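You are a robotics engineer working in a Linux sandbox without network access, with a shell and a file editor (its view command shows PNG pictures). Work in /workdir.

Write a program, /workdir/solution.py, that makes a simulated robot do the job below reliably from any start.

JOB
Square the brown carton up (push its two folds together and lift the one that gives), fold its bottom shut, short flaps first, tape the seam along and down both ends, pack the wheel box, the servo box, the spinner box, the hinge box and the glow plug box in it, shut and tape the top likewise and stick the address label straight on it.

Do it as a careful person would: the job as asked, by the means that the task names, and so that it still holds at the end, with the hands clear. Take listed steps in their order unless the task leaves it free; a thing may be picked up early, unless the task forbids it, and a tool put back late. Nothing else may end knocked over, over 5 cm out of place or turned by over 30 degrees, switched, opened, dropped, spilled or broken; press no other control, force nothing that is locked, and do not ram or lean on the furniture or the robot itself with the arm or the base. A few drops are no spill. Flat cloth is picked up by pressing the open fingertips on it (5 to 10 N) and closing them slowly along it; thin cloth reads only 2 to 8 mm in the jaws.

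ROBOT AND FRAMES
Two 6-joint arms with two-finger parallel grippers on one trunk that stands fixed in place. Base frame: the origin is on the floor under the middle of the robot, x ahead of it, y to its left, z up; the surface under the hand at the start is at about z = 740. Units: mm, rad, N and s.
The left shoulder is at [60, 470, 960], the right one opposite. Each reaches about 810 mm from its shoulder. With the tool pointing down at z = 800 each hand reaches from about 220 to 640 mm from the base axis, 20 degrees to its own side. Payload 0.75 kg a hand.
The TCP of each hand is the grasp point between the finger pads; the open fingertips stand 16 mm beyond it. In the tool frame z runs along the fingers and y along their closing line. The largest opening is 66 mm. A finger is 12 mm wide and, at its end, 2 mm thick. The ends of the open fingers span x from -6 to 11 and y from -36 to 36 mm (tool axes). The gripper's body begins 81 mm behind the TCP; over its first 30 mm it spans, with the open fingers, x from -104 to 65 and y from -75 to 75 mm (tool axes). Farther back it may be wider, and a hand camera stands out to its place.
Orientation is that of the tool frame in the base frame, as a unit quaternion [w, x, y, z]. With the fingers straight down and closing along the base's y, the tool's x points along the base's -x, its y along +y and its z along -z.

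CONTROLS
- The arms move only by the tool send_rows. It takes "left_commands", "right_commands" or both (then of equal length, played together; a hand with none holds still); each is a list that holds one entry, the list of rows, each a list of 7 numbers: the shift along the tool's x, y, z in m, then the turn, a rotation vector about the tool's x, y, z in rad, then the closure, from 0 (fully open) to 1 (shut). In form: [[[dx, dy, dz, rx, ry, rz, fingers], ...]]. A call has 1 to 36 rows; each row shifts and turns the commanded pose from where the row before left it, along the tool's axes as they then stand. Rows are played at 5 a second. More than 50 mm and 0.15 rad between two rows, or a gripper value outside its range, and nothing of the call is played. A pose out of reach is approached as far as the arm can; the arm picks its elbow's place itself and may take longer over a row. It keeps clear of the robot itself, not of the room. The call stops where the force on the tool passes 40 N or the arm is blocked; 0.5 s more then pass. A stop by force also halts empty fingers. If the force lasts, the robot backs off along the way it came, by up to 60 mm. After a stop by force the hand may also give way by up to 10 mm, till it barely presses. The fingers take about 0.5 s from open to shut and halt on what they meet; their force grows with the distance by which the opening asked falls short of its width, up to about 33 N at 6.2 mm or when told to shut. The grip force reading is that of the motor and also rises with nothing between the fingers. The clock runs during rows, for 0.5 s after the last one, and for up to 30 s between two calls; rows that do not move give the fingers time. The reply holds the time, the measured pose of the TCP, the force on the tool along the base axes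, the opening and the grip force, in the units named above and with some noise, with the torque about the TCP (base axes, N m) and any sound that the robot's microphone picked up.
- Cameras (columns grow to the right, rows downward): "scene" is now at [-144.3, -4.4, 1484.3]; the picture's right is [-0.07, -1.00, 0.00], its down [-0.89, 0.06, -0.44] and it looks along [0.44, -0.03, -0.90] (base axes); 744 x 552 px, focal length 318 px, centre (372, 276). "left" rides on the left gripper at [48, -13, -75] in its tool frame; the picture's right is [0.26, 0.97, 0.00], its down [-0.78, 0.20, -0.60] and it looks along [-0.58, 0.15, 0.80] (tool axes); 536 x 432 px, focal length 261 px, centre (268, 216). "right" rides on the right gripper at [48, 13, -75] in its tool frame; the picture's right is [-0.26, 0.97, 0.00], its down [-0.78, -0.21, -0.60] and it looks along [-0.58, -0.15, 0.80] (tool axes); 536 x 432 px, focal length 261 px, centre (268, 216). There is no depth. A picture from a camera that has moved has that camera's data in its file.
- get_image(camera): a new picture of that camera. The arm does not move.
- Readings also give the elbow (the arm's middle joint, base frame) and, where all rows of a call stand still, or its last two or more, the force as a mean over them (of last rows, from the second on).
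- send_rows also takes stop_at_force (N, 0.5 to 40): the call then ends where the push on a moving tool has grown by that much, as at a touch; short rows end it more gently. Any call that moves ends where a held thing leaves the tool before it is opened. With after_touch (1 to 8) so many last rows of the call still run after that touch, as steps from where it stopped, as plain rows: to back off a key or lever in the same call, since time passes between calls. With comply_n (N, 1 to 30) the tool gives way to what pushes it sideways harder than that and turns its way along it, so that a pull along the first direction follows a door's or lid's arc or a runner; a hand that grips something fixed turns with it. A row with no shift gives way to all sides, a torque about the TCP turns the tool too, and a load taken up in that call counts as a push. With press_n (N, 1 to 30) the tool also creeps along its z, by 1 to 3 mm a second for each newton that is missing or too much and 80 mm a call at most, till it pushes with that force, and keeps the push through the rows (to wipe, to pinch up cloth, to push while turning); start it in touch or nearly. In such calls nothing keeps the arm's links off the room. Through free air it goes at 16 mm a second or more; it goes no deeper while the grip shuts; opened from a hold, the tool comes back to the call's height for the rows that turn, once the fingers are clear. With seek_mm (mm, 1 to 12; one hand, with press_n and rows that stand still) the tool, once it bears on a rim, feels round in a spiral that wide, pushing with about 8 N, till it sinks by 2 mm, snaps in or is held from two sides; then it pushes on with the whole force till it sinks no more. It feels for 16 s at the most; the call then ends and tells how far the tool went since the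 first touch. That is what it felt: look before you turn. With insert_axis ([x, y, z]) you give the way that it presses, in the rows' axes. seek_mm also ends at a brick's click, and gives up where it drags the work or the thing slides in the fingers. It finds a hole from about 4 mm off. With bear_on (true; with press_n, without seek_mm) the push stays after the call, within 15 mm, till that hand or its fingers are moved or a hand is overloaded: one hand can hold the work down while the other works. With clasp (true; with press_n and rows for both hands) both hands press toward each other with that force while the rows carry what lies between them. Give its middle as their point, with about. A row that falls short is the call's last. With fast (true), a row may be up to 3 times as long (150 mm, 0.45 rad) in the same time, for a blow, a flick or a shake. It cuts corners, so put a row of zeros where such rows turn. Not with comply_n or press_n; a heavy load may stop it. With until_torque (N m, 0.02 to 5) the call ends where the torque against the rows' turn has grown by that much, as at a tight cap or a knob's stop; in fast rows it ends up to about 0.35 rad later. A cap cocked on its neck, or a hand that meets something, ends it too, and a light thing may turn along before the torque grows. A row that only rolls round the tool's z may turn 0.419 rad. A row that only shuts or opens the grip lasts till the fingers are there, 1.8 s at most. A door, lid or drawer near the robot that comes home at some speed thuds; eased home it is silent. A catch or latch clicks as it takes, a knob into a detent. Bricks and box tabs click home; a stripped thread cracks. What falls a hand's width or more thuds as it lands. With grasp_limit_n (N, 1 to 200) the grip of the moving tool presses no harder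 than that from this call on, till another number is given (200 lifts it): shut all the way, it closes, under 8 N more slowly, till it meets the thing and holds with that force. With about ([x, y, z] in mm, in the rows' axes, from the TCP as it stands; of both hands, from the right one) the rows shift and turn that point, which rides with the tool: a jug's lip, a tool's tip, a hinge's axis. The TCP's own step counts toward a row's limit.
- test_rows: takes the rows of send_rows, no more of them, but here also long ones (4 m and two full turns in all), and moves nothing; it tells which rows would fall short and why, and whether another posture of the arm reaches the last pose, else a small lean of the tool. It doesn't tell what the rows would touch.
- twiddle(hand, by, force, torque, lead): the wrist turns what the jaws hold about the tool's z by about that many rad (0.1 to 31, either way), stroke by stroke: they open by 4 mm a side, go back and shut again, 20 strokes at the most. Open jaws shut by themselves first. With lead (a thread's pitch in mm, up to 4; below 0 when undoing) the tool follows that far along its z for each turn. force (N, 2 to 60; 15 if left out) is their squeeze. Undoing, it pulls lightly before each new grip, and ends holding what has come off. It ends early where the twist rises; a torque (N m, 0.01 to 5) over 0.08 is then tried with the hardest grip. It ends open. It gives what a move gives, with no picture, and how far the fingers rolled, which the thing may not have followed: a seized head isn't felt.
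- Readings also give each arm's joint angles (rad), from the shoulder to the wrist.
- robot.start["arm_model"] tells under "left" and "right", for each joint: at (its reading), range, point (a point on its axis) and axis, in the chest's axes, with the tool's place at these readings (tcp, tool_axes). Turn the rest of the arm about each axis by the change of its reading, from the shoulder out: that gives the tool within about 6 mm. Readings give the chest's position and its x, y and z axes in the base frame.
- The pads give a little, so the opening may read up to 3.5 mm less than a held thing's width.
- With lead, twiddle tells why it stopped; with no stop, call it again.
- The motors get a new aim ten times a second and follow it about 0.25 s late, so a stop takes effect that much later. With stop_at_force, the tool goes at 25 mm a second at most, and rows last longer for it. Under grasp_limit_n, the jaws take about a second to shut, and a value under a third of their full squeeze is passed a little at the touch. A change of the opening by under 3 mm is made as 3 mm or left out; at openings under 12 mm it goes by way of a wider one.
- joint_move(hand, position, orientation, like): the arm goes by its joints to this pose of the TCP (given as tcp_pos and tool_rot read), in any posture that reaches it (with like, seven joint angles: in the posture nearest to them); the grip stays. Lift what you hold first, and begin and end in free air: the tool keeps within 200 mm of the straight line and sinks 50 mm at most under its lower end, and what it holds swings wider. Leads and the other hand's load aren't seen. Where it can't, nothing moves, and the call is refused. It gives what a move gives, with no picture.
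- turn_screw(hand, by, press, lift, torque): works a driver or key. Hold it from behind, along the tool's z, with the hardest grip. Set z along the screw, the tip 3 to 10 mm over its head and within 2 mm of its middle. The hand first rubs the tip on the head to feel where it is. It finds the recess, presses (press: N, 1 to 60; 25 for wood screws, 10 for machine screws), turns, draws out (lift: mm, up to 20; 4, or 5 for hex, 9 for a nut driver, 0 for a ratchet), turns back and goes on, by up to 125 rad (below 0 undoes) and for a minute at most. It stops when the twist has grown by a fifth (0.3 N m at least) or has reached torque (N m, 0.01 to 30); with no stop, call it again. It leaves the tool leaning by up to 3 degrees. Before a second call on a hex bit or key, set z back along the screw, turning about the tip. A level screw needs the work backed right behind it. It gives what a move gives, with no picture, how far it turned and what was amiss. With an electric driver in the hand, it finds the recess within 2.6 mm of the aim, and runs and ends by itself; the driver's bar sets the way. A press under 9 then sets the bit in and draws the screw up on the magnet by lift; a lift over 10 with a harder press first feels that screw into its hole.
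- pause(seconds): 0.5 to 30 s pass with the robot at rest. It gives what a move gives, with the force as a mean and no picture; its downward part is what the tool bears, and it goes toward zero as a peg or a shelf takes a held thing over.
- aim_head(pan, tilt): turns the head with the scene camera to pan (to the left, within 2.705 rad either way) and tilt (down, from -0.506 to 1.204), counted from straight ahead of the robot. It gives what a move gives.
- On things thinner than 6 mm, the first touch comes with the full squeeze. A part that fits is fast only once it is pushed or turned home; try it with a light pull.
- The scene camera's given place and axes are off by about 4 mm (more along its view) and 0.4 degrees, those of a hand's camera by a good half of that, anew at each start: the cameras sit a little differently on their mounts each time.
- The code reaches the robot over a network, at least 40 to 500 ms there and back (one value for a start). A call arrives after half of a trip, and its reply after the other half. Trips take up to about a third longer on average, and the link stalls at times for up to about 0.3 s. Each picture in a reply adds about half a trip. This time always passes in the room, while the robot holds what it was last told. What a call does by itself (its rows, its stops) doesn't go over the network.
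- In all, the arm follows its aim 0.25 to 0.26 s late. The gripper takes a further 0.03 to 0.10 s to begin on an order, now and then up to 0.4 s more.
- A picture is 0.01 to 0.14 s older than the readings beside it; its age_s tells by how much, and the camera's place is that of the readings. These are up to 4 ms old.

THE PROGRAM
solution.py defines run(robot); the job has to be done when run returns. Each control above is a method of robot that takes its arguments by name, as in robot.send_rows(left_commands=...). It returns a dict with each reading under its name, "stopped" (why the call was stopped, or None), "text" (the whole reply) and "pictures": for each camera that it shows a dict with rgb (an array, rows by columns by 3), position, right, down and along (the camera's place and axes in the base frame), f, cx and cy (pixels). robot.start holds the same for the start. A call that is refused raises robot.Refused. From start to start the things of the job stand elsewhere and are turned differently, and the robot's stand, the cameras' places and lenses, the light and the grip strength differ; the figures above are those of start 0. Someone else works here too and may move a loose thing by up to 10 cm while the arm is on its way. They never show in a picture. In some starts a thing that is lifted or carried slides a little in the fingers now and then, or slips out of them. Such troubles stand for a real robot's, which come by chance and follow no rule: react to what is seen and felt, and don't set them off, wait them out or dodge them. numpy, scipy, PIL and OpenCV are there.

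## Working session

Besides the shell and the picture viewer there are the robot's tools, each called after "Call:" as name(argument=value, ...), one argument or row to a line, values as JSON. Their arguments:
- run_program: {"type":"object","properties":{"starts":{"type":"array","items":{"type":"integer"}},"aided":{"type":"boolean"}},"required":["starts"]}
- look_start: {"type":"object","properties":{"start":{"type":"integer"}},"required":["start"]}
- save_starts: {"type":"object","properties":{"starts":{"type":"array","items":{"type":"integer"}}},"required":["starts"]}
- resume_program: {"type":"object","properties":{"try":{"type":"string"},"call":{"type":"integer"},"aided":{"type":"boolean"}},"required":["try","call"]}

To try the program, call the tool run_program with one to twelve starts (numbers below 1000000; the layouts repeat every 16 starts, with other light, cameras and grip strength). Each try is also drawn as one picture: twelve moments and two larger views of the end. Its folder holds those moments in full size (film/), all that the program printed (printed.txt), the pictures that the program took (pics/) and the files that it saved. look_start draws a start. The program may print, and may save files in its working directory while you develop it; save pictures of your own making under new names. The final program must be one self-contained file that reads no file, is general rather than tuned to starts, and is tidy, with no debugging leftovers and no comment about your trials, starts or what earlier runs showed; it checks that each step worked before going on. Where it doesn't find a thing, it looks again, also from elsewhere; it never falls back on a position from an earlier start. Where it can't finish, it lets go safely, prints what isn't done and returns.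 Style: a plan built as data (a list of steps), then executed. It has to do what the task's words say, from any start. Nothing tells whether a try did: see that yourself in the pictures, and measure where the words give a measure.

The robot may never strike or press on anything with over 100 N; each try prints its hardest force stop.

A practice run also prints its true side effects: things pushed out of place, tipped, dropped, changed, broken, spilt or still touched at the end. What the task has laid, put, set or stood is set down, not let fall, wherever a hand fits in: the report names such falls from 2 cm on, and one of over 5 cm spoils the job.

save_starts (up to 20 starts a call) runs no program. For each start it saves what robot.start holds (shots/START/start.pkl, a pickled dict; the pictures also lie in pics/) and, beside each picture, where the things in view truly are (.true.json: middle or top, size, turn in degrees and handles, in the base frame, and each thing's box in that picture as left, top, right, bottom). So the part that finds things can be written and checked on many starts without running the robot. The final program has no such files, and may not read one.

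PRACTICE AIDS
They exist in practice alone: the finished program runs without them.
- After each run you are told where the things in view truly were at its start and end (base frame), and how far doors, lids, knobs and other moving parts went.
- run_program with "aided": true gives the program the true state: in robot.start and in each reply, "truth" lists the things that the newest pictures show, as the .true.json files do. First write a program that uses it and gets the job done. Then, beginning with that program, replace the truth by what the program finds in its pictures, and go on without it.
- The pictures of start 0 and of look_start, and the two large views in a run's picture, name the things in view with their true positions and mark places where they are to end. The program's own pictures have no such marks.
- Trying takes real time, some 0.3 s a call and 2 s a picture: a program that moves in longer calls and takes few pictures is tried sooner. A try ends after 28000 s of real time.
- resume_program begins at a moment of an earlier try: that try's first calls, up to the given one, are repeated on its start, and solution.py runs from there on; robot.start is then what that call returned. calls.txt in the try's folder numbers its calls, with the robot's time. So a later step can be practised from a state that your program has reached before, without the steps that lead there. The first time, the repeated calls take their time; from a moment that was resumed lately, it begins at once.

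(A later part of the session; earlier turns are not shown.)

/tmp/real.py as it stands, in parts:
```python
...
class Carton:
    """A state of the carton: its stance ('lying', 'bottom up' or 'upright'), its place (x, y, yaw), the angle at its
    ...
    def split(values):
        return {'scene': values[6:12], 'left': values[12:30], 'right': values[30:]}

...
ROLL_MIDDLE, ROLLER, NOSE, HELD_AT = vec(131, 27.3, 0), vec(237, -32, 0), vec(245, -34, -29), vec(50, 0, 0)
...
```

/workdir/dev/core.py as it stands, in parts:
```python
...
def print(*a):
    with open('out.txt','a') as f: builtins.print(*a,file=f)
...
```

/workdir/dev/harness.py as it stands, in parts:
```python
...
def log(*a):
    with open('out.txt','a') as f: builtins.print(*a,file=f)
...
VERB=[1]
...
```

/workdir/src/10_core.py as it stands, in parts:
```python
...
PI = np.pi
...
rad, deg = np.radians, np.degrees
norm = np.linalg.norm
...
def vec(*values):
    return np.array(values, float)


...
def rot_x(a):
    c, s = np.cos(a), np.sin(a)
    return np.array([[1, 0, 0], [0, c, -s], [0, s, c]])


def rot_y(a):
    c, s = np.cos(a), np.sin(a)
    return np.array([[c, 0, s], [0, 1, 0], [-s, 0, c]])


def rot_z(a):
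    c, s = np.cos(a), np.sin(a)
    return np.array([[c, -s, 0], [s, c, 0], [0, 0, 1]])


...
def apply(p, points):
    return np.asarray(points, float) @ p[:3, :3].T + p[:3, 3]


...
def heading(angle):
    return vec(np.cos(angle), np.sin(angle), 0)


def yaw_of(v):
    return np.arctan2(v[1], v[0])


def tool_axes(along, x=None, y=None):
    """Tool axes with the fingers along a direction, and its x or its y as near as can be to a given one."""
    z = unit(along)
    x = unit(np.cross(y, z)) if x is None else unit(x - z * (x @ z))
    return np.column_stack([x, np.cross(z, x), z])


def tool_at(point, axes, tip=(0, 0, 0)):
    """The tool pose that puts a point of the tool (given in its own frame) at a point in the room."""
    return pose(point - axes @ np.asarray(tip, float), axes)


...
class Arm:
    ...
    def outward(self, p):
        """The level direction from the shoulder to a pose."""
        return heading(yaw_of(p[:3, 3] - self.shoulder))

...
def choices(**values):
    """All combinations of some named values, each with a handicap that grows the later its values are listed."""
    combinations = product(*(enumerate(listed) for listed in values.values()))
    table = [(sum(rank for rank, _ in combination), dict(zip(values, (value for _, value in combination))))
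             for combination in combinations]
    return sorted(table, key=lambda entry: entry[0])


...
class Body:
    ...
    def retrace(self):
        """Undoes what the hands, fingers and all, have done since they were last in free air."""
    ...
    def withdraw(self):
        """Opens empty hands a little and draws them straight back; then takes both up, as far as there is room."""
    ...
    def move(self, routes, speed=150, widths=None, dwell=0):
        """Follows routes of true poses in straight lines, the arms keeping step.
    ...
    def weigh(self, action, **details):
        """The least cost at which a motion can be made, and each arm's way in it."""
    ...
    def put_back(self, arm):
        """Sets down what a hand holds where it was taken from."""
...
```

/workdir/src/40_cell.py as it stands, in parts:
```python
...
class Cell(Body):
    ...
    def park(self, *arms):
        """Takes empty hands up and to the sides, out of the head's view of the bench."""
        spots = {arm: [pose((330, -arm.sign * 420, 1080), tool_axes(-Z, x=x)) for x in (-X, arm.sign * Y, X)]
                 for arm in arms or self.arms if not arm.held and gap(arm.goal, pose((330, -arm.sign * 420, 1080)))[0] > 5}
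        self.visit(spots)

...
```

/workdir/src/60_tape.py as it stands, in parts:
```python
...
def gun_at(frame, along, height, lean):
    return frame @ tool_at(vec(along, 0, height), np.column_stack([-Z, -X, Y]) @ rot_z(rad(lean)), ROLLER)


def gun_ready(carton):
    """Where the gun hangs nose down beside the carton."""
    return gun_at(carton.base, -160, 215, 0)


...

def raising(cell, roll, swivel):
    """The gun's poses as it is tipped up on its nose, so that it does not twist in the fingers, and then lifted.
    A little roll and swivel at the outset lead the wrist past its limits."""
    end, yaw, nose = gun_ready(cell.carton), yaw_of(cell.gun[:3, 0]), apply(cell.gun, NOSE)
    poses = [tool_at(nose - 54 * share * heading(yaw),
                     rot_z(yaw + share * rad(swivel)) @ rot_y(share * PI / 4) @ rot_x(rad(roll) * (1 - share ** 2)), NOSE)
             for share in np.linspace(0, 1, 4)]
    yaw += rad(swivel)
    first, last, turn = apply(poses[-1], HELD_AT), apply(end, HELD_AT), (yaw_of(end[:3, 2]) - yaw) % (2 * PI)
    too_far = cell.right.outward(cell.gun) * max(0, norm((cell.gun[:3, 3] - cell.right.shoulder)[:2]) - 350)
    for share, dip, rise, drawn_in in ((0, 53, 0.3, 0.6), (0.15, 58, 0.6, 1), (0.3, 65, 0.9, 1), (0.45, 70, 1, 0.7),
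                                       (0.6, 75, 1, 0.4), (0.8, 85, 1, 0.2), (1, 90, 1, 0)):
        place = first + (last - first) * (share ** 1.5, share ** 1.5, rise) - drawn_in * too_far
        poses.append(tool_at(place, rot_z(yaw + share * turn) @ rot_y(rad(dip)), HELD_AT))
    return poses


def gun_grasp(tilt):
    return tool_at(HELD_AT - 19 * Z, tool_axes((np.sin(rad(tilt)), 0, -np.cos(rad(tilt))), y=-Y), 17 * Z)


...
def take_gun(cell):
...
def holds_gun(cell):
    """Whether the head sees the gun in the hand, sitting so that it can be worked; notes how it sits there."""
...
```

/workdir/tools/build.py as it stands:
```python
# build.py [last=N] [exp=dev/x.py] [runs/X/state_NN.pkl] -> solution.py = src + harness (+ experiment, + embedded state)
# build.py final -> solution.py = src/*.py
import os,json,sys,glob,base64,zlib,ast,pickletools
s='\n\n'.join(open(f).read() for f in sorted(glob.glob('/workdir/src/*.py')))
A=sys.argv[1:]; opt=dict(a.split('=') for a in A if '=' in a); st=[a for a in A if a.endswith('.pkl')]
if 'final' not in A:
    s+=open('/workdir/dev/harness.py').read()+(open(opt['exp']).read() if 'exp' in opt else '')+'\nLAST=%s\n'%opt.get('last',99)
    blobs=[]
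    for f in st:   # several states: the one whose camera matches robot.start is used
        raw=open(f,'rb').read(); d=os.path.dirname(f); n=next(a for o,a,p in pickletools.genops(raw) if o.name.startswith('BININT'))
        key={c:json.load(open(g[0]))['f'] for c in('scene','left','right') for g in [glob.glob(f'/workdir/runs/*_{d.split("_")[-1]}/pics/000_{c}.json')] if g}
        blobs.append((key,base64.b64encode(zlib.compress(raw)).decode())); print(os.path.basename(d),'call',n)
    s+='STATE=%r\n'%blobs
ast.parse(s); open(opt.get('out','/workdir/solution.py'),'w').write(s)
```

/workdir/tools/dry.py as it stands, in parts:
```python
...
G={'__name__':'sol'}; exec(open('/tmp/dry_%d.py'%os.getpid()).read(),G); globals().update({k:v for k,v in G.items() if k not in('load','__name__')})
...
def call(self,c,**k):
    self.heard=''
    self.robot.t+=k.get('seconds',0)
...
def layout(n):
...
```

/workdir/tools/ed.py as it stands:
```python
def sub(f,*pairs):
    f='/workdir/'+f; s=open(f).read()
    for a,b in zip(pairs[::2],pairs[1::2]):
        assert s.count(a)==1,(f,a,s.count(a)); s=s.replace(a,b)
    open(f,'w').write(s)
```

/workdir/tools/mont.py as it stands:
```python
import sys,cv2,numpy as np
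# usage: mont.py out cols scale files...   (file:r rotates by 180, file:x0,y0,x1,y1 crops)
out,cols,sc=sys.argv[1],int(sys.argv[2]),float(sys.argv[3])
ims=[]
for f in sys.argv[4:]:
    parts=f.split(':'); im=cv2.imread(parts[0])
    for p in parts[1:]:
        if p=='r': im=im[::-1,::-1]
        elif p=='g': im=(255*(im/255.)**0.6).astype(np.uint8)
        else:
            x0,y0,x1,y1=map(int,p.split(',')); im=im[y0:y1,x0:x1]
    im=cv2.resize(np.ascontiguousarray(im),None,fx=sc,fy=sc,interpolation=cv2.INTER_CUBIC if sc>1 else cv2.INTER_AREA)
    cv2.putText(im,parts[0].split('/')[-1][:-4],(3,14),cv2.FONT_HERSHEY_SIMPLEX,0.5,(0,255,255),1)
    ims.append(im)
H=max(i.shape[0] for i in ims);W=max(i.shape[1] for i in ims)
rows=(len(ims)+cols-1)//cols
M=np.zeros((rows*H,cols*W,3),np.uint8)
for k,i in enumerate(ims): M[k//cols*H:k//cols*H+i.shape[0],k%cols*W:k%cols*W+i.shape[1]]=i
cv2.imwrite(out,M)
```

```bash
cd /workdir; for r in 064 070 088 093 096; do for d in runs/${r}_start*; do awk -v d=$(basename $d) '/^==/{h=$0} /TROUBLE.*(left the tool|slipped)/{print d, h, substr($0,1,130)}' $d/out.txt; done; done | cut -c1-220; echo; M=1 L=1 W=200 tools/brief 96 95 21 22 | head -40
```

```text
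064_start1 == 2 make room for the carton (call 34, 47s, cpu 9)   TROUBLE a move was cut short: stopped in row 8 (left hand): the held thing left the tool; the commanded pose is now the measured
064_start1 == 22 put the tape gun back after the top (call 333, 813s, cpu 51)   TROUBLE a move was cut short: stopped in row 34 (right hand): the held thing left the tool; the commanded pose is now the measur
070_start27 == 2 make room for the carton (call 34, 38s, cpu 6)   TROUBLE a move was cut short: stopped in row 3 (left hand): the held thing left the tool; the commanded pose is now the measured
070_start27 == 8 tape the bottom (call 124, 244s, cpu 20)   TROUBLE a move was cut short: stopped in row 16 (right hand): the held thing left the tool; the commanded pose is now the measur
088_start49 == 7 take the tape gun for the bottom (call 80, 178s, cpu 18)   TROUBLE a move was cut short: stopped in row 10 (right hand): the held thing left the tool; the commanded pose is now the measur
093_start68 == 22 tape the top (call 319, 669s, cpu 67)   TROUBLE a move was cut short: stopped in row 7 (left hand): the held thing left the tool; the commanded pose is now the measured
096_start84 == 7 take the tape gun for the bottom (call 115, 258s, cpu 30)   TROUBLE a move was cut short: stopped in row 6 (right hand): the held thing left the tool; the commanded pose is now the measure
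096_start95 == 21 take the tape gun for the top (call 278, 720s, cpu 35)   TROUBLE a move was cut short: stopped in row 18 (right hand): the held thing left the tool; the commanded pose is now the measur

== 21 take the tape gun for the top (call 278, 720s, cpu 35)
 look v071s 279 bbf=90 btf=52 bw=90 fbf=90 ftf=53 ltf=90 lw=89 rbf=89 rtf=92 rw=89 ton[421.0, -35.0, 792.0] -37.0 90
 m 280 726s l[330 420 1080] e[-1.9 -0.8 -1.1] 0.2 F[6 -2 2] w0.0 g20 r[330 -420 1080] e[0.5 0.2 2.6] 0.6 F[0 0 -4] w0.0 g21
 look v072s 281 btf=52 bw=90 ftf=53 ltf=90 rtf=92 rw=89 ton[421.0, -35.0, 792.0] -37.0 90
 way work_with_the_gun r {tilt: 37, roll: 9, swivel: 30} cost 23.0 slack 0.32 q5 0.22 q3 1.04 {own stand: 10}
 m 282 732s r[411 -465 894] e[-0.4 0.5 2.2] 0.3 F[1 1 2] w49.6 g0
 look v073r 283 
 m 284 735s r[452 -454 829] e[-0.3 -0.8 1] 0.6 F[-6 0 2] w49.6 g0
 m 285 736s r[452 -454 829] e[2.3 0.6 0.5] 0.5 F[-3 0 2] w49.6 g0
 m 286 738s r[452 -454 829] e[0.1 0 -1.1] 0.5 F[5 -2 -4] w49.6 g0
 m 287 740s r[456 -444 769] e[2.7 0.8 1.2] 0.6 F[-4 0 3] w49.6 g0
 m 288 742s r[456 -444 769] e[3.7 0.6 1.5] 0.8 F[-4 0 5] w23.5 g26
 TEXT 289 [stopped in row 18 (right hand): the held thing left the tool; the commanded pose is now the measured one]
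 TROUBLE a move was cut short: stopped in row 18 (right hand): the held thing left the tool; the commanded pose is now the measured one
 m 289 747s r[530 -204 1152] e[-49 -303.1 -164.5] 166.3 F[-4 0 -1] w0.0 g21
 m 292 751s l[326 420 1078] e[0.1 0.4 0.2] 0.2 F[2 0 0] w20.1 g0 r[482 -506 988] e[0.1 -0.1 0.1] 0.2 F[-5 -1 -2] w20.1 g0
 m 293 753s l[326 420 1140] e[1.1 -0.5 0] 0.3 F[-5 0 -6] w20.1 g0
 m 294 754s r[495 -494 1045] e[0.4 0.6 -1.6] 0.2 F[-10 0 -5] w20.1 g0
 CHECK FAILED take the tape gun for the top
 look v074s 295 btf=52 rtf=92 rw=89 ton[421.0, -35.0, 792.0] -37.0 90
 m 296 760s l[330 420 1080] e[0.6 0.7 1.8] 0.6 F[5 -1 2] w20.1 g0 r[330 -420 1080] e[1.3 -0.5 2.5] 0.4 F[6 1 4] w20.1 g0
 look v075s 297 btf=52 bw=90 ftf=53 ltf=90 rtf=92 rw=89 ton[421.0, -35.0, 792.0] -37.0 90
 m 298 762s r[457 -430 956] e[1.1 1 1.9] 0.5 F[-7 0 -1] w65.6 g0
 look v076r 299 
 m 300 765s r[493 -498 956] e[-0.1 1.6 -0.5] 0.2 F[-7 -1 0] w65.6 g0
 look v077r 301 
 m 302 769s r[480 -357 956] e[3.1 0.6 -0.5] 0.3 F[-4 -2 -1] w65.6 g0
 look v078r 303 
 TROUBLE the tape gun is not to be seen
 CHECK FAILED take the tape gun for the top
 look v079s 304 bbf=90 btf=52 bw=90 ftf=53 ltf=90 lw=89 rbf=89 rtf=92 rw=89 ton[421.0, -35.0, 792.0] -37.0 90
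 m 305 773s r[330 -420 1080] e[-0.5 1.3 3.6] 0.7 F[6 1 2] w65.6 g0
 look v080s 306 btf=52 bw=90 ftf=53 ltf=90 rtf=92 rw=89 ton[421.0, -35.0, 792.0] -37.0 90
 m 307 775s r[457 -430 956] e[0.5 2.2 0.8] 0.3 F[-8 0 -1] w65.6 g0
 look v081r 308 
 m 309 778s r[493 -498 956] e[0.2 1.8 -1.1] 0.4 F[-7 0 -1] w65.6 g0
 look v082r 310 
 m 311 782s r[480 -357 956] e[1.8 -0.4 -0.8] 0.3 F[-7 -2 -1] w65.6 g0
 look v083r 312 
 TROUBLE the tape gun is not to be seen
```

```bash
cd /workdir; ls runs/096_start95/*.png | tail -14 | tr '\n' ' '; python3 tools/mont.py v/a.png 3 1.3 runs/096_start95/v074s.png:300,150,744,480 runs/096_start95/v076r.png runs/096_start95/v077r.png 2>&1 | tail -2
```

```text
runs/096_start95/v070s.png runs/096_start95/v071s.png runs/096_start95/v072s.png runs/096_start95/v073r.png runs/096_start95/v074s.png runs/096_start95/v075s.png runs/096_start95/v076r.png runs/096_start95/v077r.png runs/096_start95/v078r.png runs/096_start95/v079s.png runs/096_start95/v080s.png runs/096_start95/v081r.png runs/096_start95/v082r.png runs/096_start95/v083r.png 
```

```bash
cd /workdir; python3 tools/mont.py v/a.png 2 1.6 runs/096_start95/v072s.png:380,200,744,450 runs/096_start95/v075s.png:380,200,744,450 runs/096_start95/v077r.png runs/096_start95/v078r.png; cat runs/096_start95/printed.txt | head; grep -h "tape gun" runs/096_start95/*.txt | head -3 | cut -c1-300
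```

```text
== 7 take the tape gun for the bottom (call 116, 285s, cpu 23)
== 9 put the tape gun back after the bottom (call 163, 400s, cpu 25)
== 21 take the tape gun for the top (call 278, 720s, cpu 35)
```

View /workdir/v/a.png

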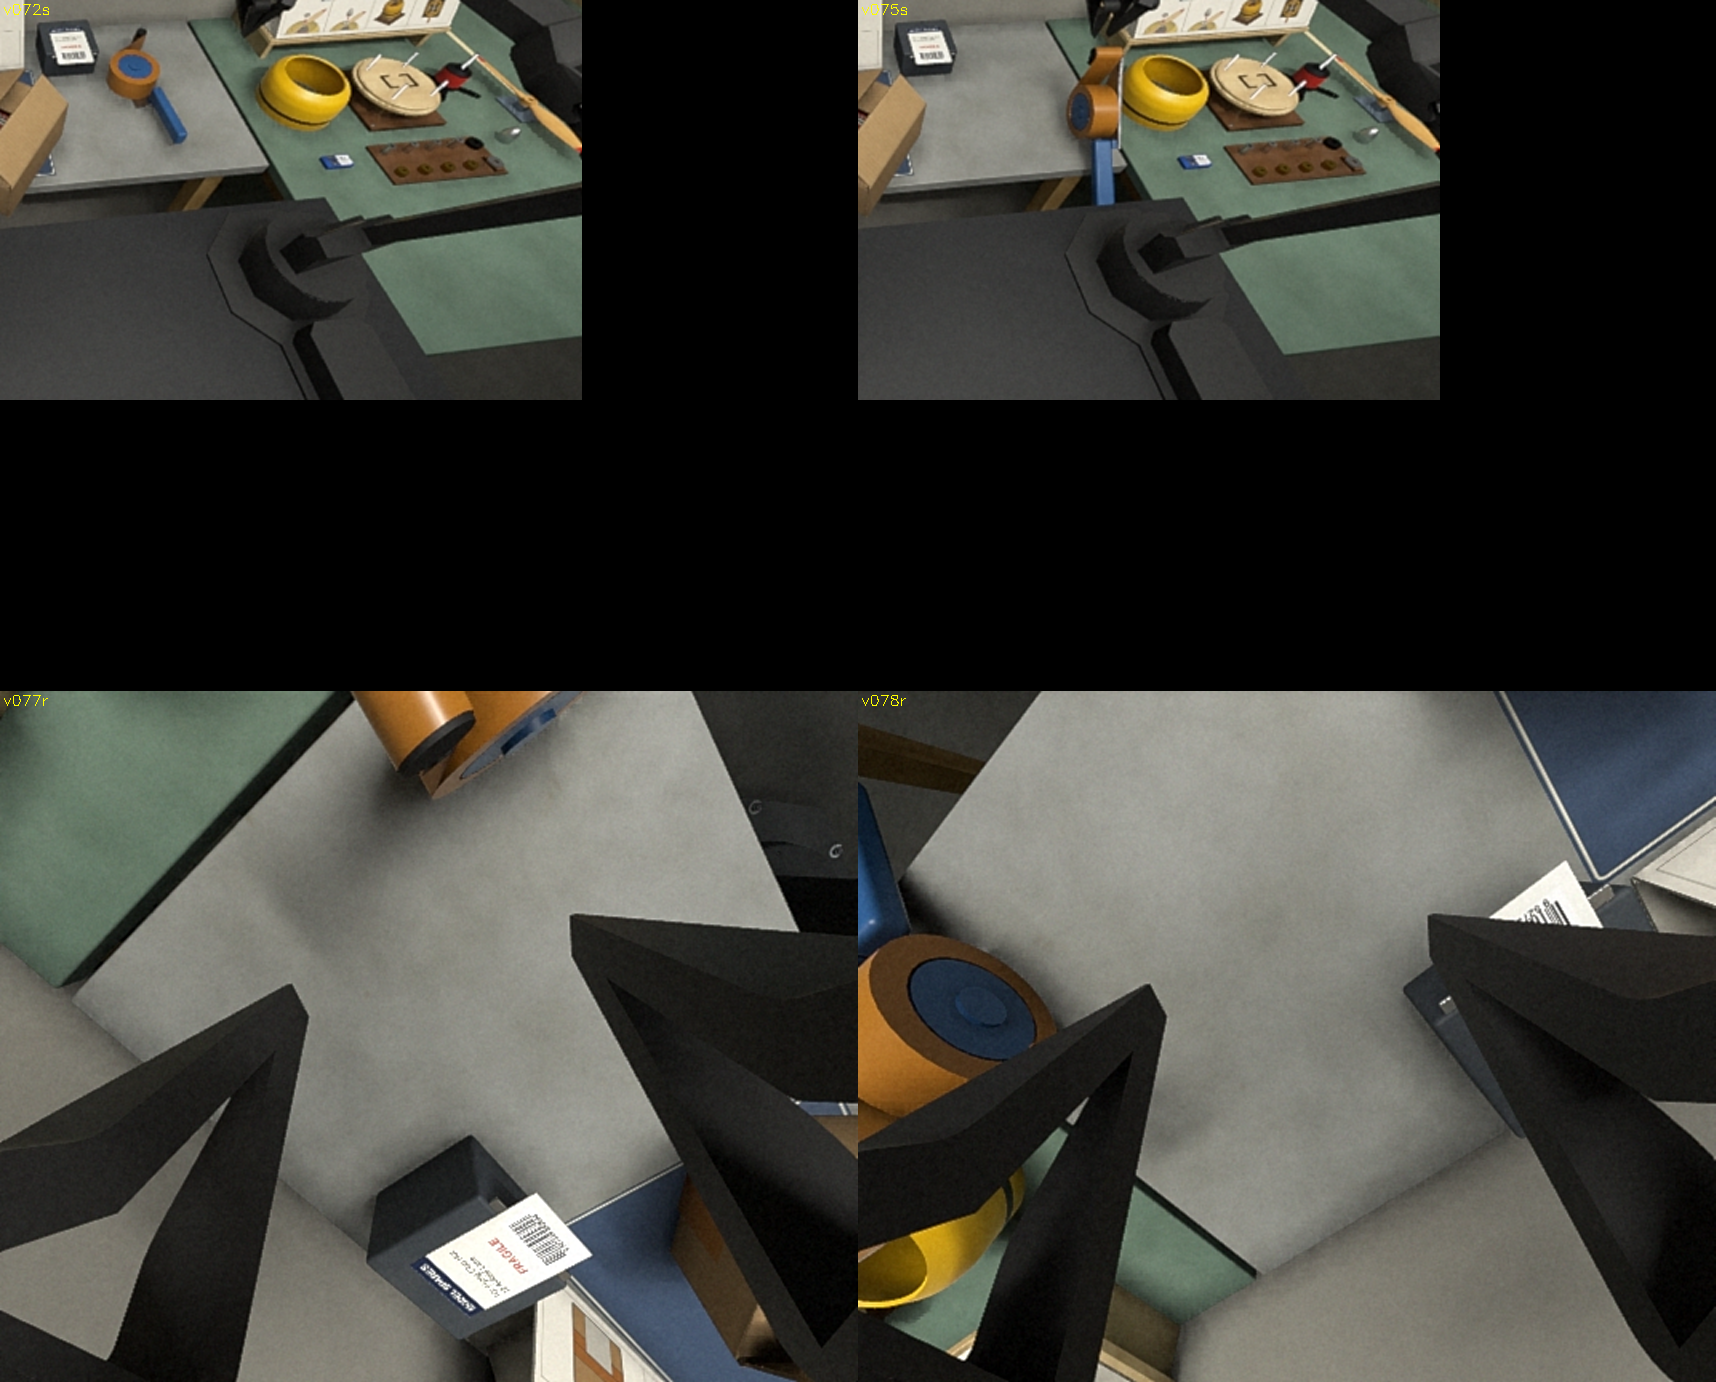

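```bash
cd /workdir; M=1 W=150 tools/brief 96 84 7 9 | grep -v " way " | sed 's/heard: //' | head -90
```

```text
== 7 take the tape gun for the bottom (call 115, 258s, cpu 30)
 m 117 265s r[469 -631 893] e[0.6 0.3 0.2] 0.4 F[-6 4 1] w50.5 g0
 m 119 267s r[514 -615 828] e[-0.1 -0 -0.5] 0.2 F[-5 3 2] w50.5 g0
 m 120 269s r[518 -610 768] e[-0.2 -0.4 -0.8] 0.3 F[-5 2 2] w50.5 g0
 m 121 270s r[518 -610 768] e[0.6 -0.5 -0.5] 0.4 F[-6 3 4] w22.6 g22
 TEXT 122 [stopped in row 6 (right hand): the held thing left the tool; the commanded pose is now the measured one]
 TROUBLE a move was cut short: stopped in row 6 (right hand): the held thing left the tool; the commanded pose is now the measured one
 m 122 273s r[529 -202 1151] e[-11.8 -423.3 -311.5] 142.2 F[4 -2 0] w0.0 g15
 m 125 276s l[415 -29 1036] e[0 -0.3 -0.3] 0.1 F[2 -4 2] w20.1 g0 r[517 -624 839] e[0.2 -0.8 0.2] 0.1 F[-2 2 -1] w20.1 g0
 m 126 278s l[398 4 1140] e[-0.2 -0.5 -3.6] 0.3 F[-6 8 -6] w20.1 g0
 m 127 282s r[509 -629 1140] e[1 -1.8 -1.4] 0.4 F[-12 5 -9] w20.1 g0
 CHECK FAILED take the tape gun for the bottom
 m 129 285s r[464 -635 890] e[0.9 -0.2 1.6] 0.6 F[6 -3 -2] w50.0 g0
 m 132 287s r[507 -615 825] e[-1.4 0.9 0.3] 0.2 F[-5 2 3] w50.0 g0
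 m 133 288s r[507 -615 825] e[2 0.5 -0.2] 0.3 F[-6 2 2] w50.0 g0
 m 134 289s r[507 -615 825] e[2 0.8 0] 0.4 F[5 -1 -3] w50.0 g0
 m 135 291s r[512 -614 765] e[2.9 0.2 -0.6] 0.5 F[-5 1 3] w50.0 g0
 m 136 292s r[512 -614 765] e[3.9 0.5 -0.5] 0.6 F[-6 2 3] w21.9 g20
 m 138 303s r[529 -202 1151] e[1.2 1.3 -7.4] 1.1 F[-8 -2 -6] w21.8 g21
 gun (array([0.8, -6.1, -29.4]), array([-0 , 8.9, 0]))
== 8 tape the bottom (call 139, 303s, cpu 31)
 m 140 307s l[333 -136 1185] e[-0.3 -0.7 -3.3] 0.3 F[0 0 1] w66.0 g0
 m 142 310s l[319 -56 994] e[0.1 -0.9 -1.5] 0.2 F[1 0 2] w66.0 g0
 m 144 312s l[319 -56 994] e[-2.2 2.4 -5.3] 1.0 F[3 -10 0] w66.0 g0
 m 145 313s l[319 -56 994] e[-0.2 1 -3.5] 0.4 F[-1 0 -3] w66.0 g0
 m 146 316s l[319 -56 908] e[3 -3.5 20.5] 2.2 F[1 -2 14] w66.0 g0
 shut [(array([86., 89]), np.float64(0.87)), (array([58., 90]), np.float64(0.81)), (array([87., 60]), np.float64(0.77))]
 m 148 317s r[535 -204 1153] e[1.5 2 -7.8] 1.1 F[-9 -3 -9] w21.8 g21
 m 149 318s r[535 -204 1084] e[0.7 3.5 -7.1] 1.0 F[1 0 -2] w21.8 g21
 m 150 320s r[535 -204 1084] e[0.2 2.9 -11.2] 1.4 F[9 3 -2] w21.8 g21
 m 151 321s r[535 -204 1084] e[0.2 0.2 -2.5] 0.2 F[3 1 -6] w21.8 g21
 m 152 322s r[514 -189 1075] e[0.3 0.7 -1.1] 0.3 F[5 2 -6] w21.8 g21
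 m 153 324s r[496 -176 1075] e[2.9 -5.2 -2.2] 1.7 F[10 2 -3] w21.8 g21
 m 154 324s r[493 -174 1075] e[3.6 -6 -1.7] 1.9 F[11 2 -3] w21.9 g21
 m 155 325s r[490 -172 1075] e[3.8 -6.8 -1.1] 2.2 F[11 1 -2] w21.9 g22
 m 156 326s r[486 -169 1075] e[4.4 -6.9 -1.7] 2.4 F[11 1 -3] w22.3 g22
 m 157 327s r[483 -167 1075] e[5.4 -7.2 -1.1] 2.4 F[12 1 -2] w22.3 g21
 m 158 328s r[480 -165 1075] e[5.5 -7.7 -0.6] 2.5 F[12 1 -3] w22.6 g22
 TEXT 159 [rip, rip, rip, rip]
 m 159 335s r[404 -108 1118] e[0.5 -4.5 18] 2.5 F[6 4 8] w21.8 g21
 m 160 337s l[319 -36 968] e[-0.2 0.2 -3.1] 0.5 F[2 -7 -1] w66.0 g0
 m 161 339s l[402 -40 1040] e[-0.1 -0.2 -3.7] 0.8 F[4 -8 -3] w0.0 g17
 m 163 342s l[376 -20 980] e[-0 -1 -1.9] 0.4 F[-7 6 0] w0.0 g16
 m 164 344s l[376 -20 914] e[3.2 -2.4 13.8] 1.4 F[2 0 12] w0.0 g16
 TEXT 165 [rip, rip, rip, rip, rip]
 m 166 355s r[124 101 1037] e[-0.4 -0.4 -4.5] 2.0 F[4 -12 -6] w21.9 g21
 m 167 358s r[128 100 1006] e[-0.3 -0.6 -9.3] 1.7 F[-5 12 -6] w21.9 g21
 m 168 359s r[134 96 1006] e[-5.9 1 -7.3] 2.2 F[-6 14 -5] w22.3 g21
 m 169 360s r[137 93 1006] e[-6.4 1.4 -7.7] 2.3 F[-6 15 -6] w22.8 g21
 TEXT 170 [snap]
 m 170 367s r[197 44 1101] e[-2.5 0.3 -5] 1.2 F[0 7 -4] w23.1 g21
 m 171 368s l[376 -20 980] e[-0.3 1 -1.5] 0.2 F[-1 0 -4] w0.0 g17
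 m 172 371s l[330 420 1080] e[-0.2 -2.3 2.4] 0.9 F[6 -2 4] w0.0 g16
 m 173 376s r[535 -204 1199] e[-0.9 1.6 0.4] 0.2 F[-10 -3 -11] w22.3 g21
 m 174 377s r[535 -204 1153] e[0.9 0.9 -2.7] 0.3 F[10 4 1] w22.3 g20
 carton bottom up [372 -93] az 144 corner 87 [81 90 94 100] sup 0.91
 tape [0 219 214 220 215 216 216 214 216 217 216 106 100 101 101]
 CHECK FAILED tape the bottom
 gun (array([3.2, -8 , -14.3]), array([-0 , 5.3, 0]))
 m 178 384s l[320 -56 994] e[0.3 -1.1 -0.9] 0.5 F[-3 8 0] w66.0 g0
 m 180 386s l[320 -56 994] e[0.1 -2.5 1.5] 0.5 F[2 -9 -1] w66.0 g0
 m 181 387s l[320 -56 994] e[-1.2 -0.5 0.6] 0.2 F[2 -8 0] w66.0 g0
 m 182 390s l[320 -56 908] e[1.8 -4.1 20] 2.7 F[0 -4 14] w66.0 g0
 shut [(array([78., 88]), np.float64(0.86)), (array([23., 88]), np.float64(0.76)), (array([84., 64]), np.float64(0.78))]
 m 184 391s r[545 -205 1156] e[-0.8 -1 1.2] 0.3 F[-8 -4 -10] w22.3 g21
 m 185 392s r[545 -205 1087] e[-1 0.6 -1.6] 0.5 F[10 4 -2] w22.3 g22
 m 186 393s r[545 -205 1087] e[0.1 0.1 -0.8] 0.1 F[9 3 -2] w22.3 g21
 m 187 395s r[524 -190 1078] e[1 -0.5 2.7] 0.5 F[6 2 -5] w22.3 g21
 m 188 396s r[506 -177 1078] e[1.7 -2.9 -0.4] 0.9 F[11 3 -2] w21.8 g21
 m 189 397s r[503 -175 1078] e[2.6 -4.3 -0.5] 1.1 F[12 2 -2] w21.8 g21
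 m 190 398s r[499 -173 1078] e[3.4 -5.4 -0.7] 1.4 F[11 2 -2] w21.8 g21
 m 191 399s r[496 -170 1078] e[3.8 -6.6 -0.2] 1.8 F[12 2 -3] w21.9 g21
 m 192 400s r[493 -168 1078] e[4.8 -7.3 0.2] 2.0 F[12 2 -3] w21.9 g20
 m 193 401s r[490 -166 1078] e[5.6 -7.2 0.2] 2.3 F[11 2 -2] w22.1 g20
 m 194 402s r[486 -163 1078] e[6.9 -7.2 0.1] 2.3 F[12 1 -2] w22.3 g21
 m 195 403s r[483 -161 1078] e[6.6 -6.7 -0.1] 2.5 F[13 1 -2] w22.4 g21
 m 196 404s r[480 -159 1078] e[6 -7.4 0.1] 2.6 F[12 1 -1] w22.8 g21
 TEXT 197 [rip, rip, rip]
 m 197 411s r[414 -107 1123] e[8.3 -8.7 1.3] 3.1 F[11 3 -1] w24.3 g21
 TEXT 198 [rip, snap]
 m 198 412s l[320 -36 968] e[-2.3 -0 -0.9] 0.5 F[2 -8 -3] w66.0 g0
 m 199 415s l[322 -94 1012] e[-2.6 0.3 -2.1] 0.7 F[0 -1 1] w0.0 g14
 m 201 418s l[377 -20 980] e[-1 -0.5 -2.8] 0.5 F[-6 6 -1] w0.0 g15
 m 202 421s l[377 -20 914] e[1.8 -2.6 13.9] 1.5 F[1 0 12] w0.0 g15
 TEXT 203 [rip, rip]
 m 204 431s r[130 109 1046] e[-0 0.8 -2.3] 2.1 F[3 -13 -5] w21.8 g22
 m 205 434s r[131 107 1010] e[-1.1 1.6 -0.6] 1.6 F[-4 13 -2] w21.9 g21
 m 206 435s r[138 102 1010] e[-0.1 1.9 -0.2] 1.7 F[-3 14 -1] w21.9 g20
 m 207 436s r[141 100 1010] e[-0.1 1.7 0.2] 1.7 F[-4 13 -2] w21.9 g21
 m 208 437s r[144 97 1010] e[-0.6 1.5 -0.5] 1.6 F[-3 13 -2] w21.9 g21
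```

```bash
cd /workdir; cp -r src /tmp/src_before_gun; cat tools/dry.py; cat tools/dryall
```

```text
# dry.py [layouts...]: kinematic dry run of the plan with perfect perception; prints chosen ways and troubles
import sys,os,pickle,subprocess,time
sys.path.insert(0,'/workdir/tools'); from surv import load,MATS,START
subprocess.run(['python3','/workdir/tools/build.py','out=/tmp/dry_%d.py'%os.getpid()]); os.chdir('/tmp')
G={'__name__':'sol'}; exec(open('/tmp/dry_%d.py'%os.getpid()).read(),G); globals().update({k:v for k,v in G.items() if k not in('load','__name__')})
LOG=[]; G['log']=lambda *a:LOG.append(' '.join(map(str,a))); G['save']=lambda *a:None
def put(a,q): a.aim=a.joints=np.array(q); a.read_pose=a.ideal(q)
def play(self,tracks,widths=None):
    n=max(len(t) for t in tracks.values()); self.robot.t+=n*.2+.8
    for a,t in tracks.items():
        t=np.array(t); j=np.abs(np.diff(t,axis=0,prepend=[a.aim])).max()
        if j>.9: LOG.append(f'   JUMP {a.side} {j:.2f}')
        put(a,t[-1]); w=(widths or {}).get(a)
        if w is not None:
            a.width=min(66,float(np.ravel(w)[-1]))
            if a.width==0 and n==4:
                tip=apply(a.goal,TIP); a.width=2.5
                for k,(f,lie) in self.boxes.items():
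                    if norm(tip-f[:3,3])<45: a.width=lie[int(abs(a.goal[:3,1]@f[:3,1])>.7)]-2
                if norm(tip-apply(self.gun,HELD_AT))<30: a.width=21.6
def call(self,c,**k):
    self.heard=''
    self.robot.t+=k.get('seconds',0)
def byj(self,a,q): put(a,q); LOG.append('   joint_move '+a.side); self.robot.t+=2
Body.play=play; Body.call=call; Body.go_by_joints=byj; Body.settle=lambda *a,**k:None
Carton.fitted=lambda s,v:s; Cell.look=lambda s,a=None:None; Cell.see_carton=lambda s,*a:s.carton; Cell.carton_stays=lambda s:True
Cell.see_box=Cell.see_gun=Cell.see_label=lambda *a:None; Cell.box_in=lambda s,v,n,r:s.boxes[n]
G["shows_tape"]=lambda *a,**k:True; G["holds_gun"]=lambda *a:True; G["find_gun"]=G["find_label"]=lambda *a:None
_ch=Body.choose
def why(self,action,**det):
    try: return _ch(self,action,**det)
    except Trouble:
        make,sides,width,touched,shared,options=action; arms=[getattr(self,k) for k in sides]; obstacles=self.obstacles(*touched)
        for _,common in shared[:2]:
          for a in arms:
            for _,o in options[:int(os.environ.get('N',6))]:
                run=make(self,a,**o,**common,**det); W=a.ways(run)
                if not run: continue
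                if W: LOG.append(f'  why {a.side[0]} {o} '+' | '.join('awk %.0f '%w+str({k:round(v) for k,v in self.gaps(a,t,width,obstacles,[self.other(a).aim] if len(arms)==1 else ()).items() if v<0}) for w,t in W)); continue
                bad=[i for i,p in enumerate(run) if not a.postures(p)]
                if bad: LOG.append(f'  why {a.side[0]} {o} out of reach at {bad}'); continue
                out=[]
                for q in a.postures(run[0]):
                    q=wrap(q); dense=run[:1]+[blend(x,y,k/3) for x,y in zip(run,run[1:]) for k in(1,2,3)]
                    for i,p in enumerate(dense):
                        q=min([q+wrap(k-q) for k in a.postures(p)] or [q*9],key=lambda k:np.abs(k-q).sum())
                        if a.slack(q)<.02: out.append(f'limit at {i/3:.1f} {q.round(2).tolist()}'); break
                LOG.append(f'  why {a.side[0]} {o} {out}')
        raise
Body.choose=why
def layout(n):
    from lay import things
    try: T=load(n)[2]
    except Exception: T={**load({7:2,11:2,13:2}[n])[2],**things(n)}
    S=START(n)
    class Rb: start=S; Refused=KeyError; n=0; t=0; k=0
    c=Cell(Rb()); c.mat=on_bench(*MATS[n],0); t=things(n)['brown carton']
    c.carton=Carton('lying',(*(vec(*t['centre'])+75*heading(rad(t['yaw'])))[:2],rad(t['yaw']+90)),FLAT)
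    for k in BOXES: c.boxes[k]=on_bench(*things(n)[k]['centre'][:2],rad(things(n)[k]['yaw'])),BOXES[k][0]
    t=T.get('blue tape gun',{}); c.gun=pose(t['handles'][0],rot_z(rad(t['yaw']))) if 'handles' in t and n not in(7,11,13) else pose(vec(*MATS[n],0)+(-53,-458,769),rot_z(rad(5)))
    c.gun_place=c.gun; t=T['address label']; c.label=pose(t['centre'],rot_z(rad(t['yaw']+90))); c.park(); return c
if __name__=='__main__':
  first,last=eval(os.environ.get('STEPS','2,99')); LIM=float(os.environ.get('LIM',9))
  for n in map(int,sys.argv[1:]) if sys.argv[1:] else range(16):
    c=layout(n); t0=time.process_time(); print(f'##### {n} mat',MATS[n],'gun',plan_of(c.gun).round(1)); 
    for k,s in list(enumerate(PLAN))[first:last]:
        LOG.clear(); t1=time.process_time(); ok=True
        try:
            s.act(c,*s.details)
            if s.act is mend_tape and not s.check(c): print('no peek')
        except Trouble: ok=False
        for l in LOG:
            if not l.startswith('   way') or float(l.split('cost ')[1].split()[0])>LIM: print(k,l.replace("'","").replace('array',''))
        if not ok: break
    print('   sim %.0fs cpu %.0fs'%(c.robot.t,time.process_time()-t0))
#!/bin/bash
cd /workdir/tools; (python3 dry.py 0 1 2 3 4 5 6 7 > /tmp/a.txt 2>&1 &  python3 dry.py 8 9 10 11 12 13 14 15 > /tmp/b.txt 2>&1; wait); cat /tmp/a.txt /tmp/b.txt | grep -v 'joint_move\|deepest\|touch\|excess\|shut\|work_with_the_gun' | sed 's/  */ /g; s/, name: .*} cost/} cost/' | cut -c1-190
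```

```bash
cd /workdir; python3 - <<'E'
exec(open('/workdir/tools/ed.py').read())
s=open('src/60_tape.py').read()
a=s.index('def raising('); b=s.index('def gun_grasp')
s=s[:a]+'''def raising(cell, roll, swivel):
    """The gun's poses as it is tipped up steeply on its nose, so that it does not twist in the fingers, and then lifted.
    A little roll and swivel at the outset lead the wrist past its limits."""
    end, yaw, nose = gun_ready(cell.carton), yaw_of(cell.gun[:3, 0]), apply(cell.gun, NOSE)
    poses = [tool_at(nose - 54 * share * heading(yaw),
                     rot_z(yaw + share * rad(swivel)) @ rot_y(share * PI / 4) @ rot_x(rad(roll) * (1 - share ** 2)), NOSE)
             for share in np.linspace(0, 1, 4)]
    yaw += rad(swivel)
    first, last, turn = apply(poses[-1], HELD_AT), apply(end, HELD_AT), (yaw_of(end[:3, 2]) - yaw) % (2 * PI)
    too_far = cell.right.outward(cell.gun) * max(0, norm((cell.gun[:3, 3] - cell.right.shoulder)[:2]) - 350)
    for share, dip, rise, drawn_in in ((0, 59, 0, 0.8), (0.1, 62, 0.5, 1), (0.3, 66, 0.9, 1), (0.45, 70, 1, 0.7),
                                       (0.6, 75, 1, 0.4), (0.8, 85, 1, 0.2), (1, 90, 1, 0)):
        axes = rot_z(yaw + share * turn) @ rot_y(rad(dip))
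        first[2] = (nose + axes @ (HELD_AT - NOSE))[2]
        poses.append(tool_at(first + (last - first) * (share ** 1.5, share ** 1.5, rise) - drawn_in * too_far, axes, HELD_AT))
    return poses


'''+s[b:]
open('src/60_tape.py','w').write(s)
E
cat > tools/gunways.py <<'E'
# gunways.py 'python statements' : best gun way for all layouts, bottom and top
import sys
sys.argv,CODE=sys.argv[:1],sys.argv[1:]
exec(open('/workdir/tools/dry.py').read().split("if __name__")[0])
C=[layout(n) for n in range(16)]
for code in CODE:
    exec(code,G); print('##',code)
    for stance in('bottom up','upright'):
        row=[]
        for c in C:
            c.boxes={}; c.carton=Carton(stance,c.taping_place+(-10,0,rad(4)*(stance=='bottom up')),flaps=rad([52,90,52,90]))
            cost,w=c.weigh(G['work_with_the_gun'])
            row.append('%d/%d/%d:%.0f'%(*w[c.right].option.values(),cost) if w else 'NONE')
        print(stance[:3],' '.join(row))
E
python3 tools/gunways.py 'pass' 'HELD_AT=vec(62,0,0)' 'work_with_the_gun=work_with_the_gun._replace(options=choices(tilt=(37,),roll=(0,5,9),swivel=(10,30)))' 'work_with_the_gun=work_with_the_gun._replace(options=choices(tilt=(44,),roll=(0,5,9),swivel=(10,30)))'
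```

```text
## pass
bot 30/5/10:14 37/0/10:14 37/5/30:16 37/9/30:18 37/5/10:14 37/0/10:14 37/9/10:16 37/9/30:17 37/9/10:16 37/5/10:15 30/9/30:16 37/5/30:16 30/9/30:18 37/5/30:16 30/9/30:19 37/9/30:21
upr 37/0/10:21 37/0/10:17 37/5/10:19 37/9/30:20 37/0/10:17 37/0/10:17 37/9/10:19 37/9/30:21 37/5/10:19 37/0/10:18 37/9/30:19 37/5/10:19 37/9/30:20 37/5/10:19 37/9/30:21 37/9/30:23
## HELD_AT=vec(62,0,0)
bot 37/0/10:13 37/0/30:15 37/9/10:16 37/9/30:18 37/5/10:14 37/0/10:14 37/9/10:16 37/9/30:17 37/9/10:16 37/5/10:15 37/9/10:16 37/9/10:16 30/9/30:18 37/9/10:16 30/9/30:19 37/9/30:21
upr 37/0/10:20 37/0/10:20 37/0/30:21 37/9/30:23 37/0/10:19 37/0/10:19 37/5/10:21 37/5/30:22 37/5/10:21 37/0/10:20 37/5/10:21 37/0/30:21 37/9/30:22 37/0/30:21 37/9/30:23 37/9/30:25
## work_with_the_gun=work_with_the_gun._replace(options=choices(tilt=(37,),roll=(0,5,9),swivel=(10,30)))
bot 37/0/10:12 37/0/30:14 37/9/10:15 37/9/30:17 37/5/10:13 37/0/10:13 37/9/10:15 37/9/30:16 37/9/10:15 37/5/10:14 37/9/10:15 37/9/10:15 37/9/30:17 37/9/10:15 37/9/30:19 37/9/30:20
upr 37/0/10:19 37/0/10:19 37/0/30:20 37/9/30:22 37/0/10:18 37/0/10:18 37/5/10:20 37/5/30:21 37/5/10:20 37/0/10:19 37/5/10:20 37/0/30:20 37/9/30:21 37/0/30:20 37/9/30:22 37/9/30:24
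## work_with_the_gun=work_with_the_gun._replace(options=choices(tilt=(44,),roll=(0,5,9),swivel=(10,30)))
bot 44/0/10:14 44/0/10:12 44/0/30:14 44/9/30:15 44/0/10:12 44/0/10:12 44/9/10:14 44/5/30:15 44/5/30:14 44/0/10:13 44/9/10:15 44/0/30:14 44/9/30:16 44/0/30:14 44/9/30:17 44/9/30:18
upr 44/0/10:19 44/0/10:17 44/0/30:18 44/9/30:20 44/0/10:16 44/0/10:16 44/9/10:18 44/5/30:19 44/5/30:18 44/0/10:17 44/9/10:17 44/0/30:18 44/9/30:18 44/0/30:18 44/9/30:20 44/9/30:23
```

```bash
cd /workdir; cat > dev/x20.py <<'E'
DEPTH=[19]
def gun_grasp(tilt):
    return tool_at(HELD_AT - DEPTH[0] * Z, tool_axes((np.sin(rad(tilt)), 0, -np.cos(rad(tilt))), y=-Y), 17 * Z)
def experiment(cell,number):
    global HELD_AT, work_with_the_gun
    arm=cell.right; VERB[0]=0; cell.robot.step='x'
    cell.park()
    for x,depth,tilt in ((50,19,30),(62,19,30),(62,19,44),(62,14,44),(62,23,44),(62,14,30),(62,19,37)):
        HELD_AT=vec(x,0,0); DEPTH[0]=depth
        work_with_the_gun=work_with_the_gun._replace(options=choices(tilt=(tilt,),roll=(0,5,9),swivel=(10,30)))
        log('== variant',x,depth,tilt,cell.robot.n)
        try:
            take_gun(cell); log('   width',arm.width,cell.robot.last['right_grasp_force']); holds_gun(cell)
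            path=[gun_at(cell.carton.frame,*k)@arm.grasp for k in ((-160,135,0),(-60,135,30),(20,135,60),(60,135,90))]
            cell.move({arm:path},150); girth=arm.width; out=[]
            for lim in (20,18,17,16,15,14,13,12,11,10,9,8):
                r=cell.call('send_rows',right_commands=[[[0,0,0,0,0,0,1.0]]*3],grasp_limit_n=lim); out.append((lim,arm.width,r['right_grasp_force']))
                if arm.width>girth+1.2: break
            log('   pry',girth,out)
            cell.call('send_rows',right_commands=[[[0,0,0,0,0,0,1.0]]*3],grasp_limit_n=200)
            cell.move({arm:path[-2::-1]+[gun_ready(cell.carton)@arm.grasp]},200)
            holds_gun(cell); cell.put_back(arm); cell.park(arm)
        except Slip: cell.withdraw()
        except Mishap: cell.retrace()
        except Trouble: pass
E
python3 tools/build.py exp=dev/x20.py runs/096_start84/state_07.pkl
```

```text
096_start84 call 115
```

Call:
resume_program(
  try="096_start84",
  call=115,
  aided=true,
)

```text
start 84: the program ran to its end; ended at 709 s after 213 calls; force stops 0; side effects: none; picture: runs/102_start84/film.png
truly, at the start (base frame, mm): brown carton middle [433.0, -78.0, 742.0], turned -78.0 degrees; wheel box middle [517.0, 237.0, 753.0], turned -26.0 degrees; brown carton inside top [389.0, -87.0, 818.0], turned -78.0 degrees; servo box middle [351.0, 334.0, 755.0], turned -36.0 degrees; spinner box middle [432.0, 138.0, 760.0], turned -70.0 degrees; hinge box middle [639.0, 247.0, 750.0], turned 92.0 degrees; glow plug box middle [549.0, 136.0, 751.0], turned 101.0 degrees; address label middle [528.0, -418.0, 815.0], turned -77.0 degrees; brown carton left bottom flap middle [342.0, -61.0, 748.0], turned to 0.0 degrees (shut 90.0, open 0.0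); brown carton front bottom flap middle [346.0, -96.0, 742.0], turned to 0.0 degrees (shut 90.0, open 0.0); brown carton left wall middle [426.0, -43.0, 748.0], turned to 2.0 degrees (shut 90.0, open 0.0); brown carton back bottom flap middle [376.0, -243.0, 751.0], turned to 0.0 degrees (shut 90.0, open 0.0); brown carton left top flap middle [509.0, -26.0, 748.0], turned to 0.0 degrees (shut 90.0, open 0.0); brown carton back wall middle [463.0, -225.0, 751.0], turned to 178.0 degrees (shut 90.0, open 0.0); brown carton front top flap middle [520.0, -60.0, 742.0], turned to 0.0 degrees (shut 90.0, open 0.0); brown carton back top flap middle [550.0, -207.0, 751.0], turned to 0.0 degrees (shut 90.0, open 0.0)
truly, at the end (base frame, mm): brown carton middle [325.0, -159.0, 866.0], turned -37.0 degrees; wheel box middle [514.0, 216.0, 753.0], turned -27.0 degrees; servo box middle [351.0, 334.0, 755.0], turned -36.0 degrees; spinner box middle [362.0, 240.0, 760.0], turned -62.0 degrees; hinge box middle [639.0, 247.0, 750.0], turned 92.0 degrees; glow plug box middle [559.0, 329.0, 751.0], turned 117.0 degrees; address label middle [528.0, -418.0, 815.0], turned -77.0 degrees; brown carton front bottom flap middle [343.0, -134.0, 940.0], turned to 53.3 degrees (shut 90.0, open 0.0); brown carton right bottom flap middle [431.0, -142.0, 911.0], turned to 92.8 degrees (shut 90.0, open 0.0); brown carton right wall middle [461.0, -165.0, 866.0], turned to 89.1 degrees (shut 90.0, open 0.0); label feeder middle [553.0, -412.0, 777.0], turned -77.0 degrees; brown carton back bottom flap middle [401.0, -62.0, 940.0], turned to 53.2 degrees (shut 90.0, open 0.0); brown carton front top flap middle [325.0, -158.0, 778.0], turned to 1.5 degrees (shut 90.0, open 0.0); brown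 carton left bottom flap middle [313.0, -54.0, 911.0], turned to 92.9 degrees (shut 90.0, open 0.0); brown carton right top flap middle [461.0, -165.0, 782.0], turned to -0.0 degrees (shut 90.0, open 0.0); blue tape gun middle [562.0, -586.0, 769.0], turned 4.0 degrees
truly, parts that move: brown carton left bottom flap turns from 90 (shut) to 0 (open) degrees: 0 at the start, 0 to 155.4 on the way, 92.9 at the end; brown carton front bottom flap turns from 90 (shut) to 0 (open) degrees: 0 at the start, -1.3 to 90.4 on the way, 53.3 at the end; brown carton left wall turns from 90 (shut) to 0 (open) degrees: 2 at the start, 2 to 135 on the way, 89.1 at the end; brown carton back bottom flap turns from 90 (shut) to 0 (open) degrees: 0 at the start, -2.5 to 90.4 on the way, 53.2 at the end; brown carton left top flap turns from 90 (shut) to 0 (open) degrees: 0 at the start, 0 to 0 on the way, 0 at the end; brown carton back wall turns from 90 (shut) to 0 (open) degrees: 178 at the start, 45 to 178 on the way, 90.9 at the end; brown carton front top flap turns from 90 (shut) to 0 (open) degrees: 0 at the start, -1.9 to 1.9 on the way, 1.5 at the end; brown carton back top flap turns from 90 (shut) to 0 (open) degrees: 0 at the start, 0 to 5.5 on the way, 1.4 at the end
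```

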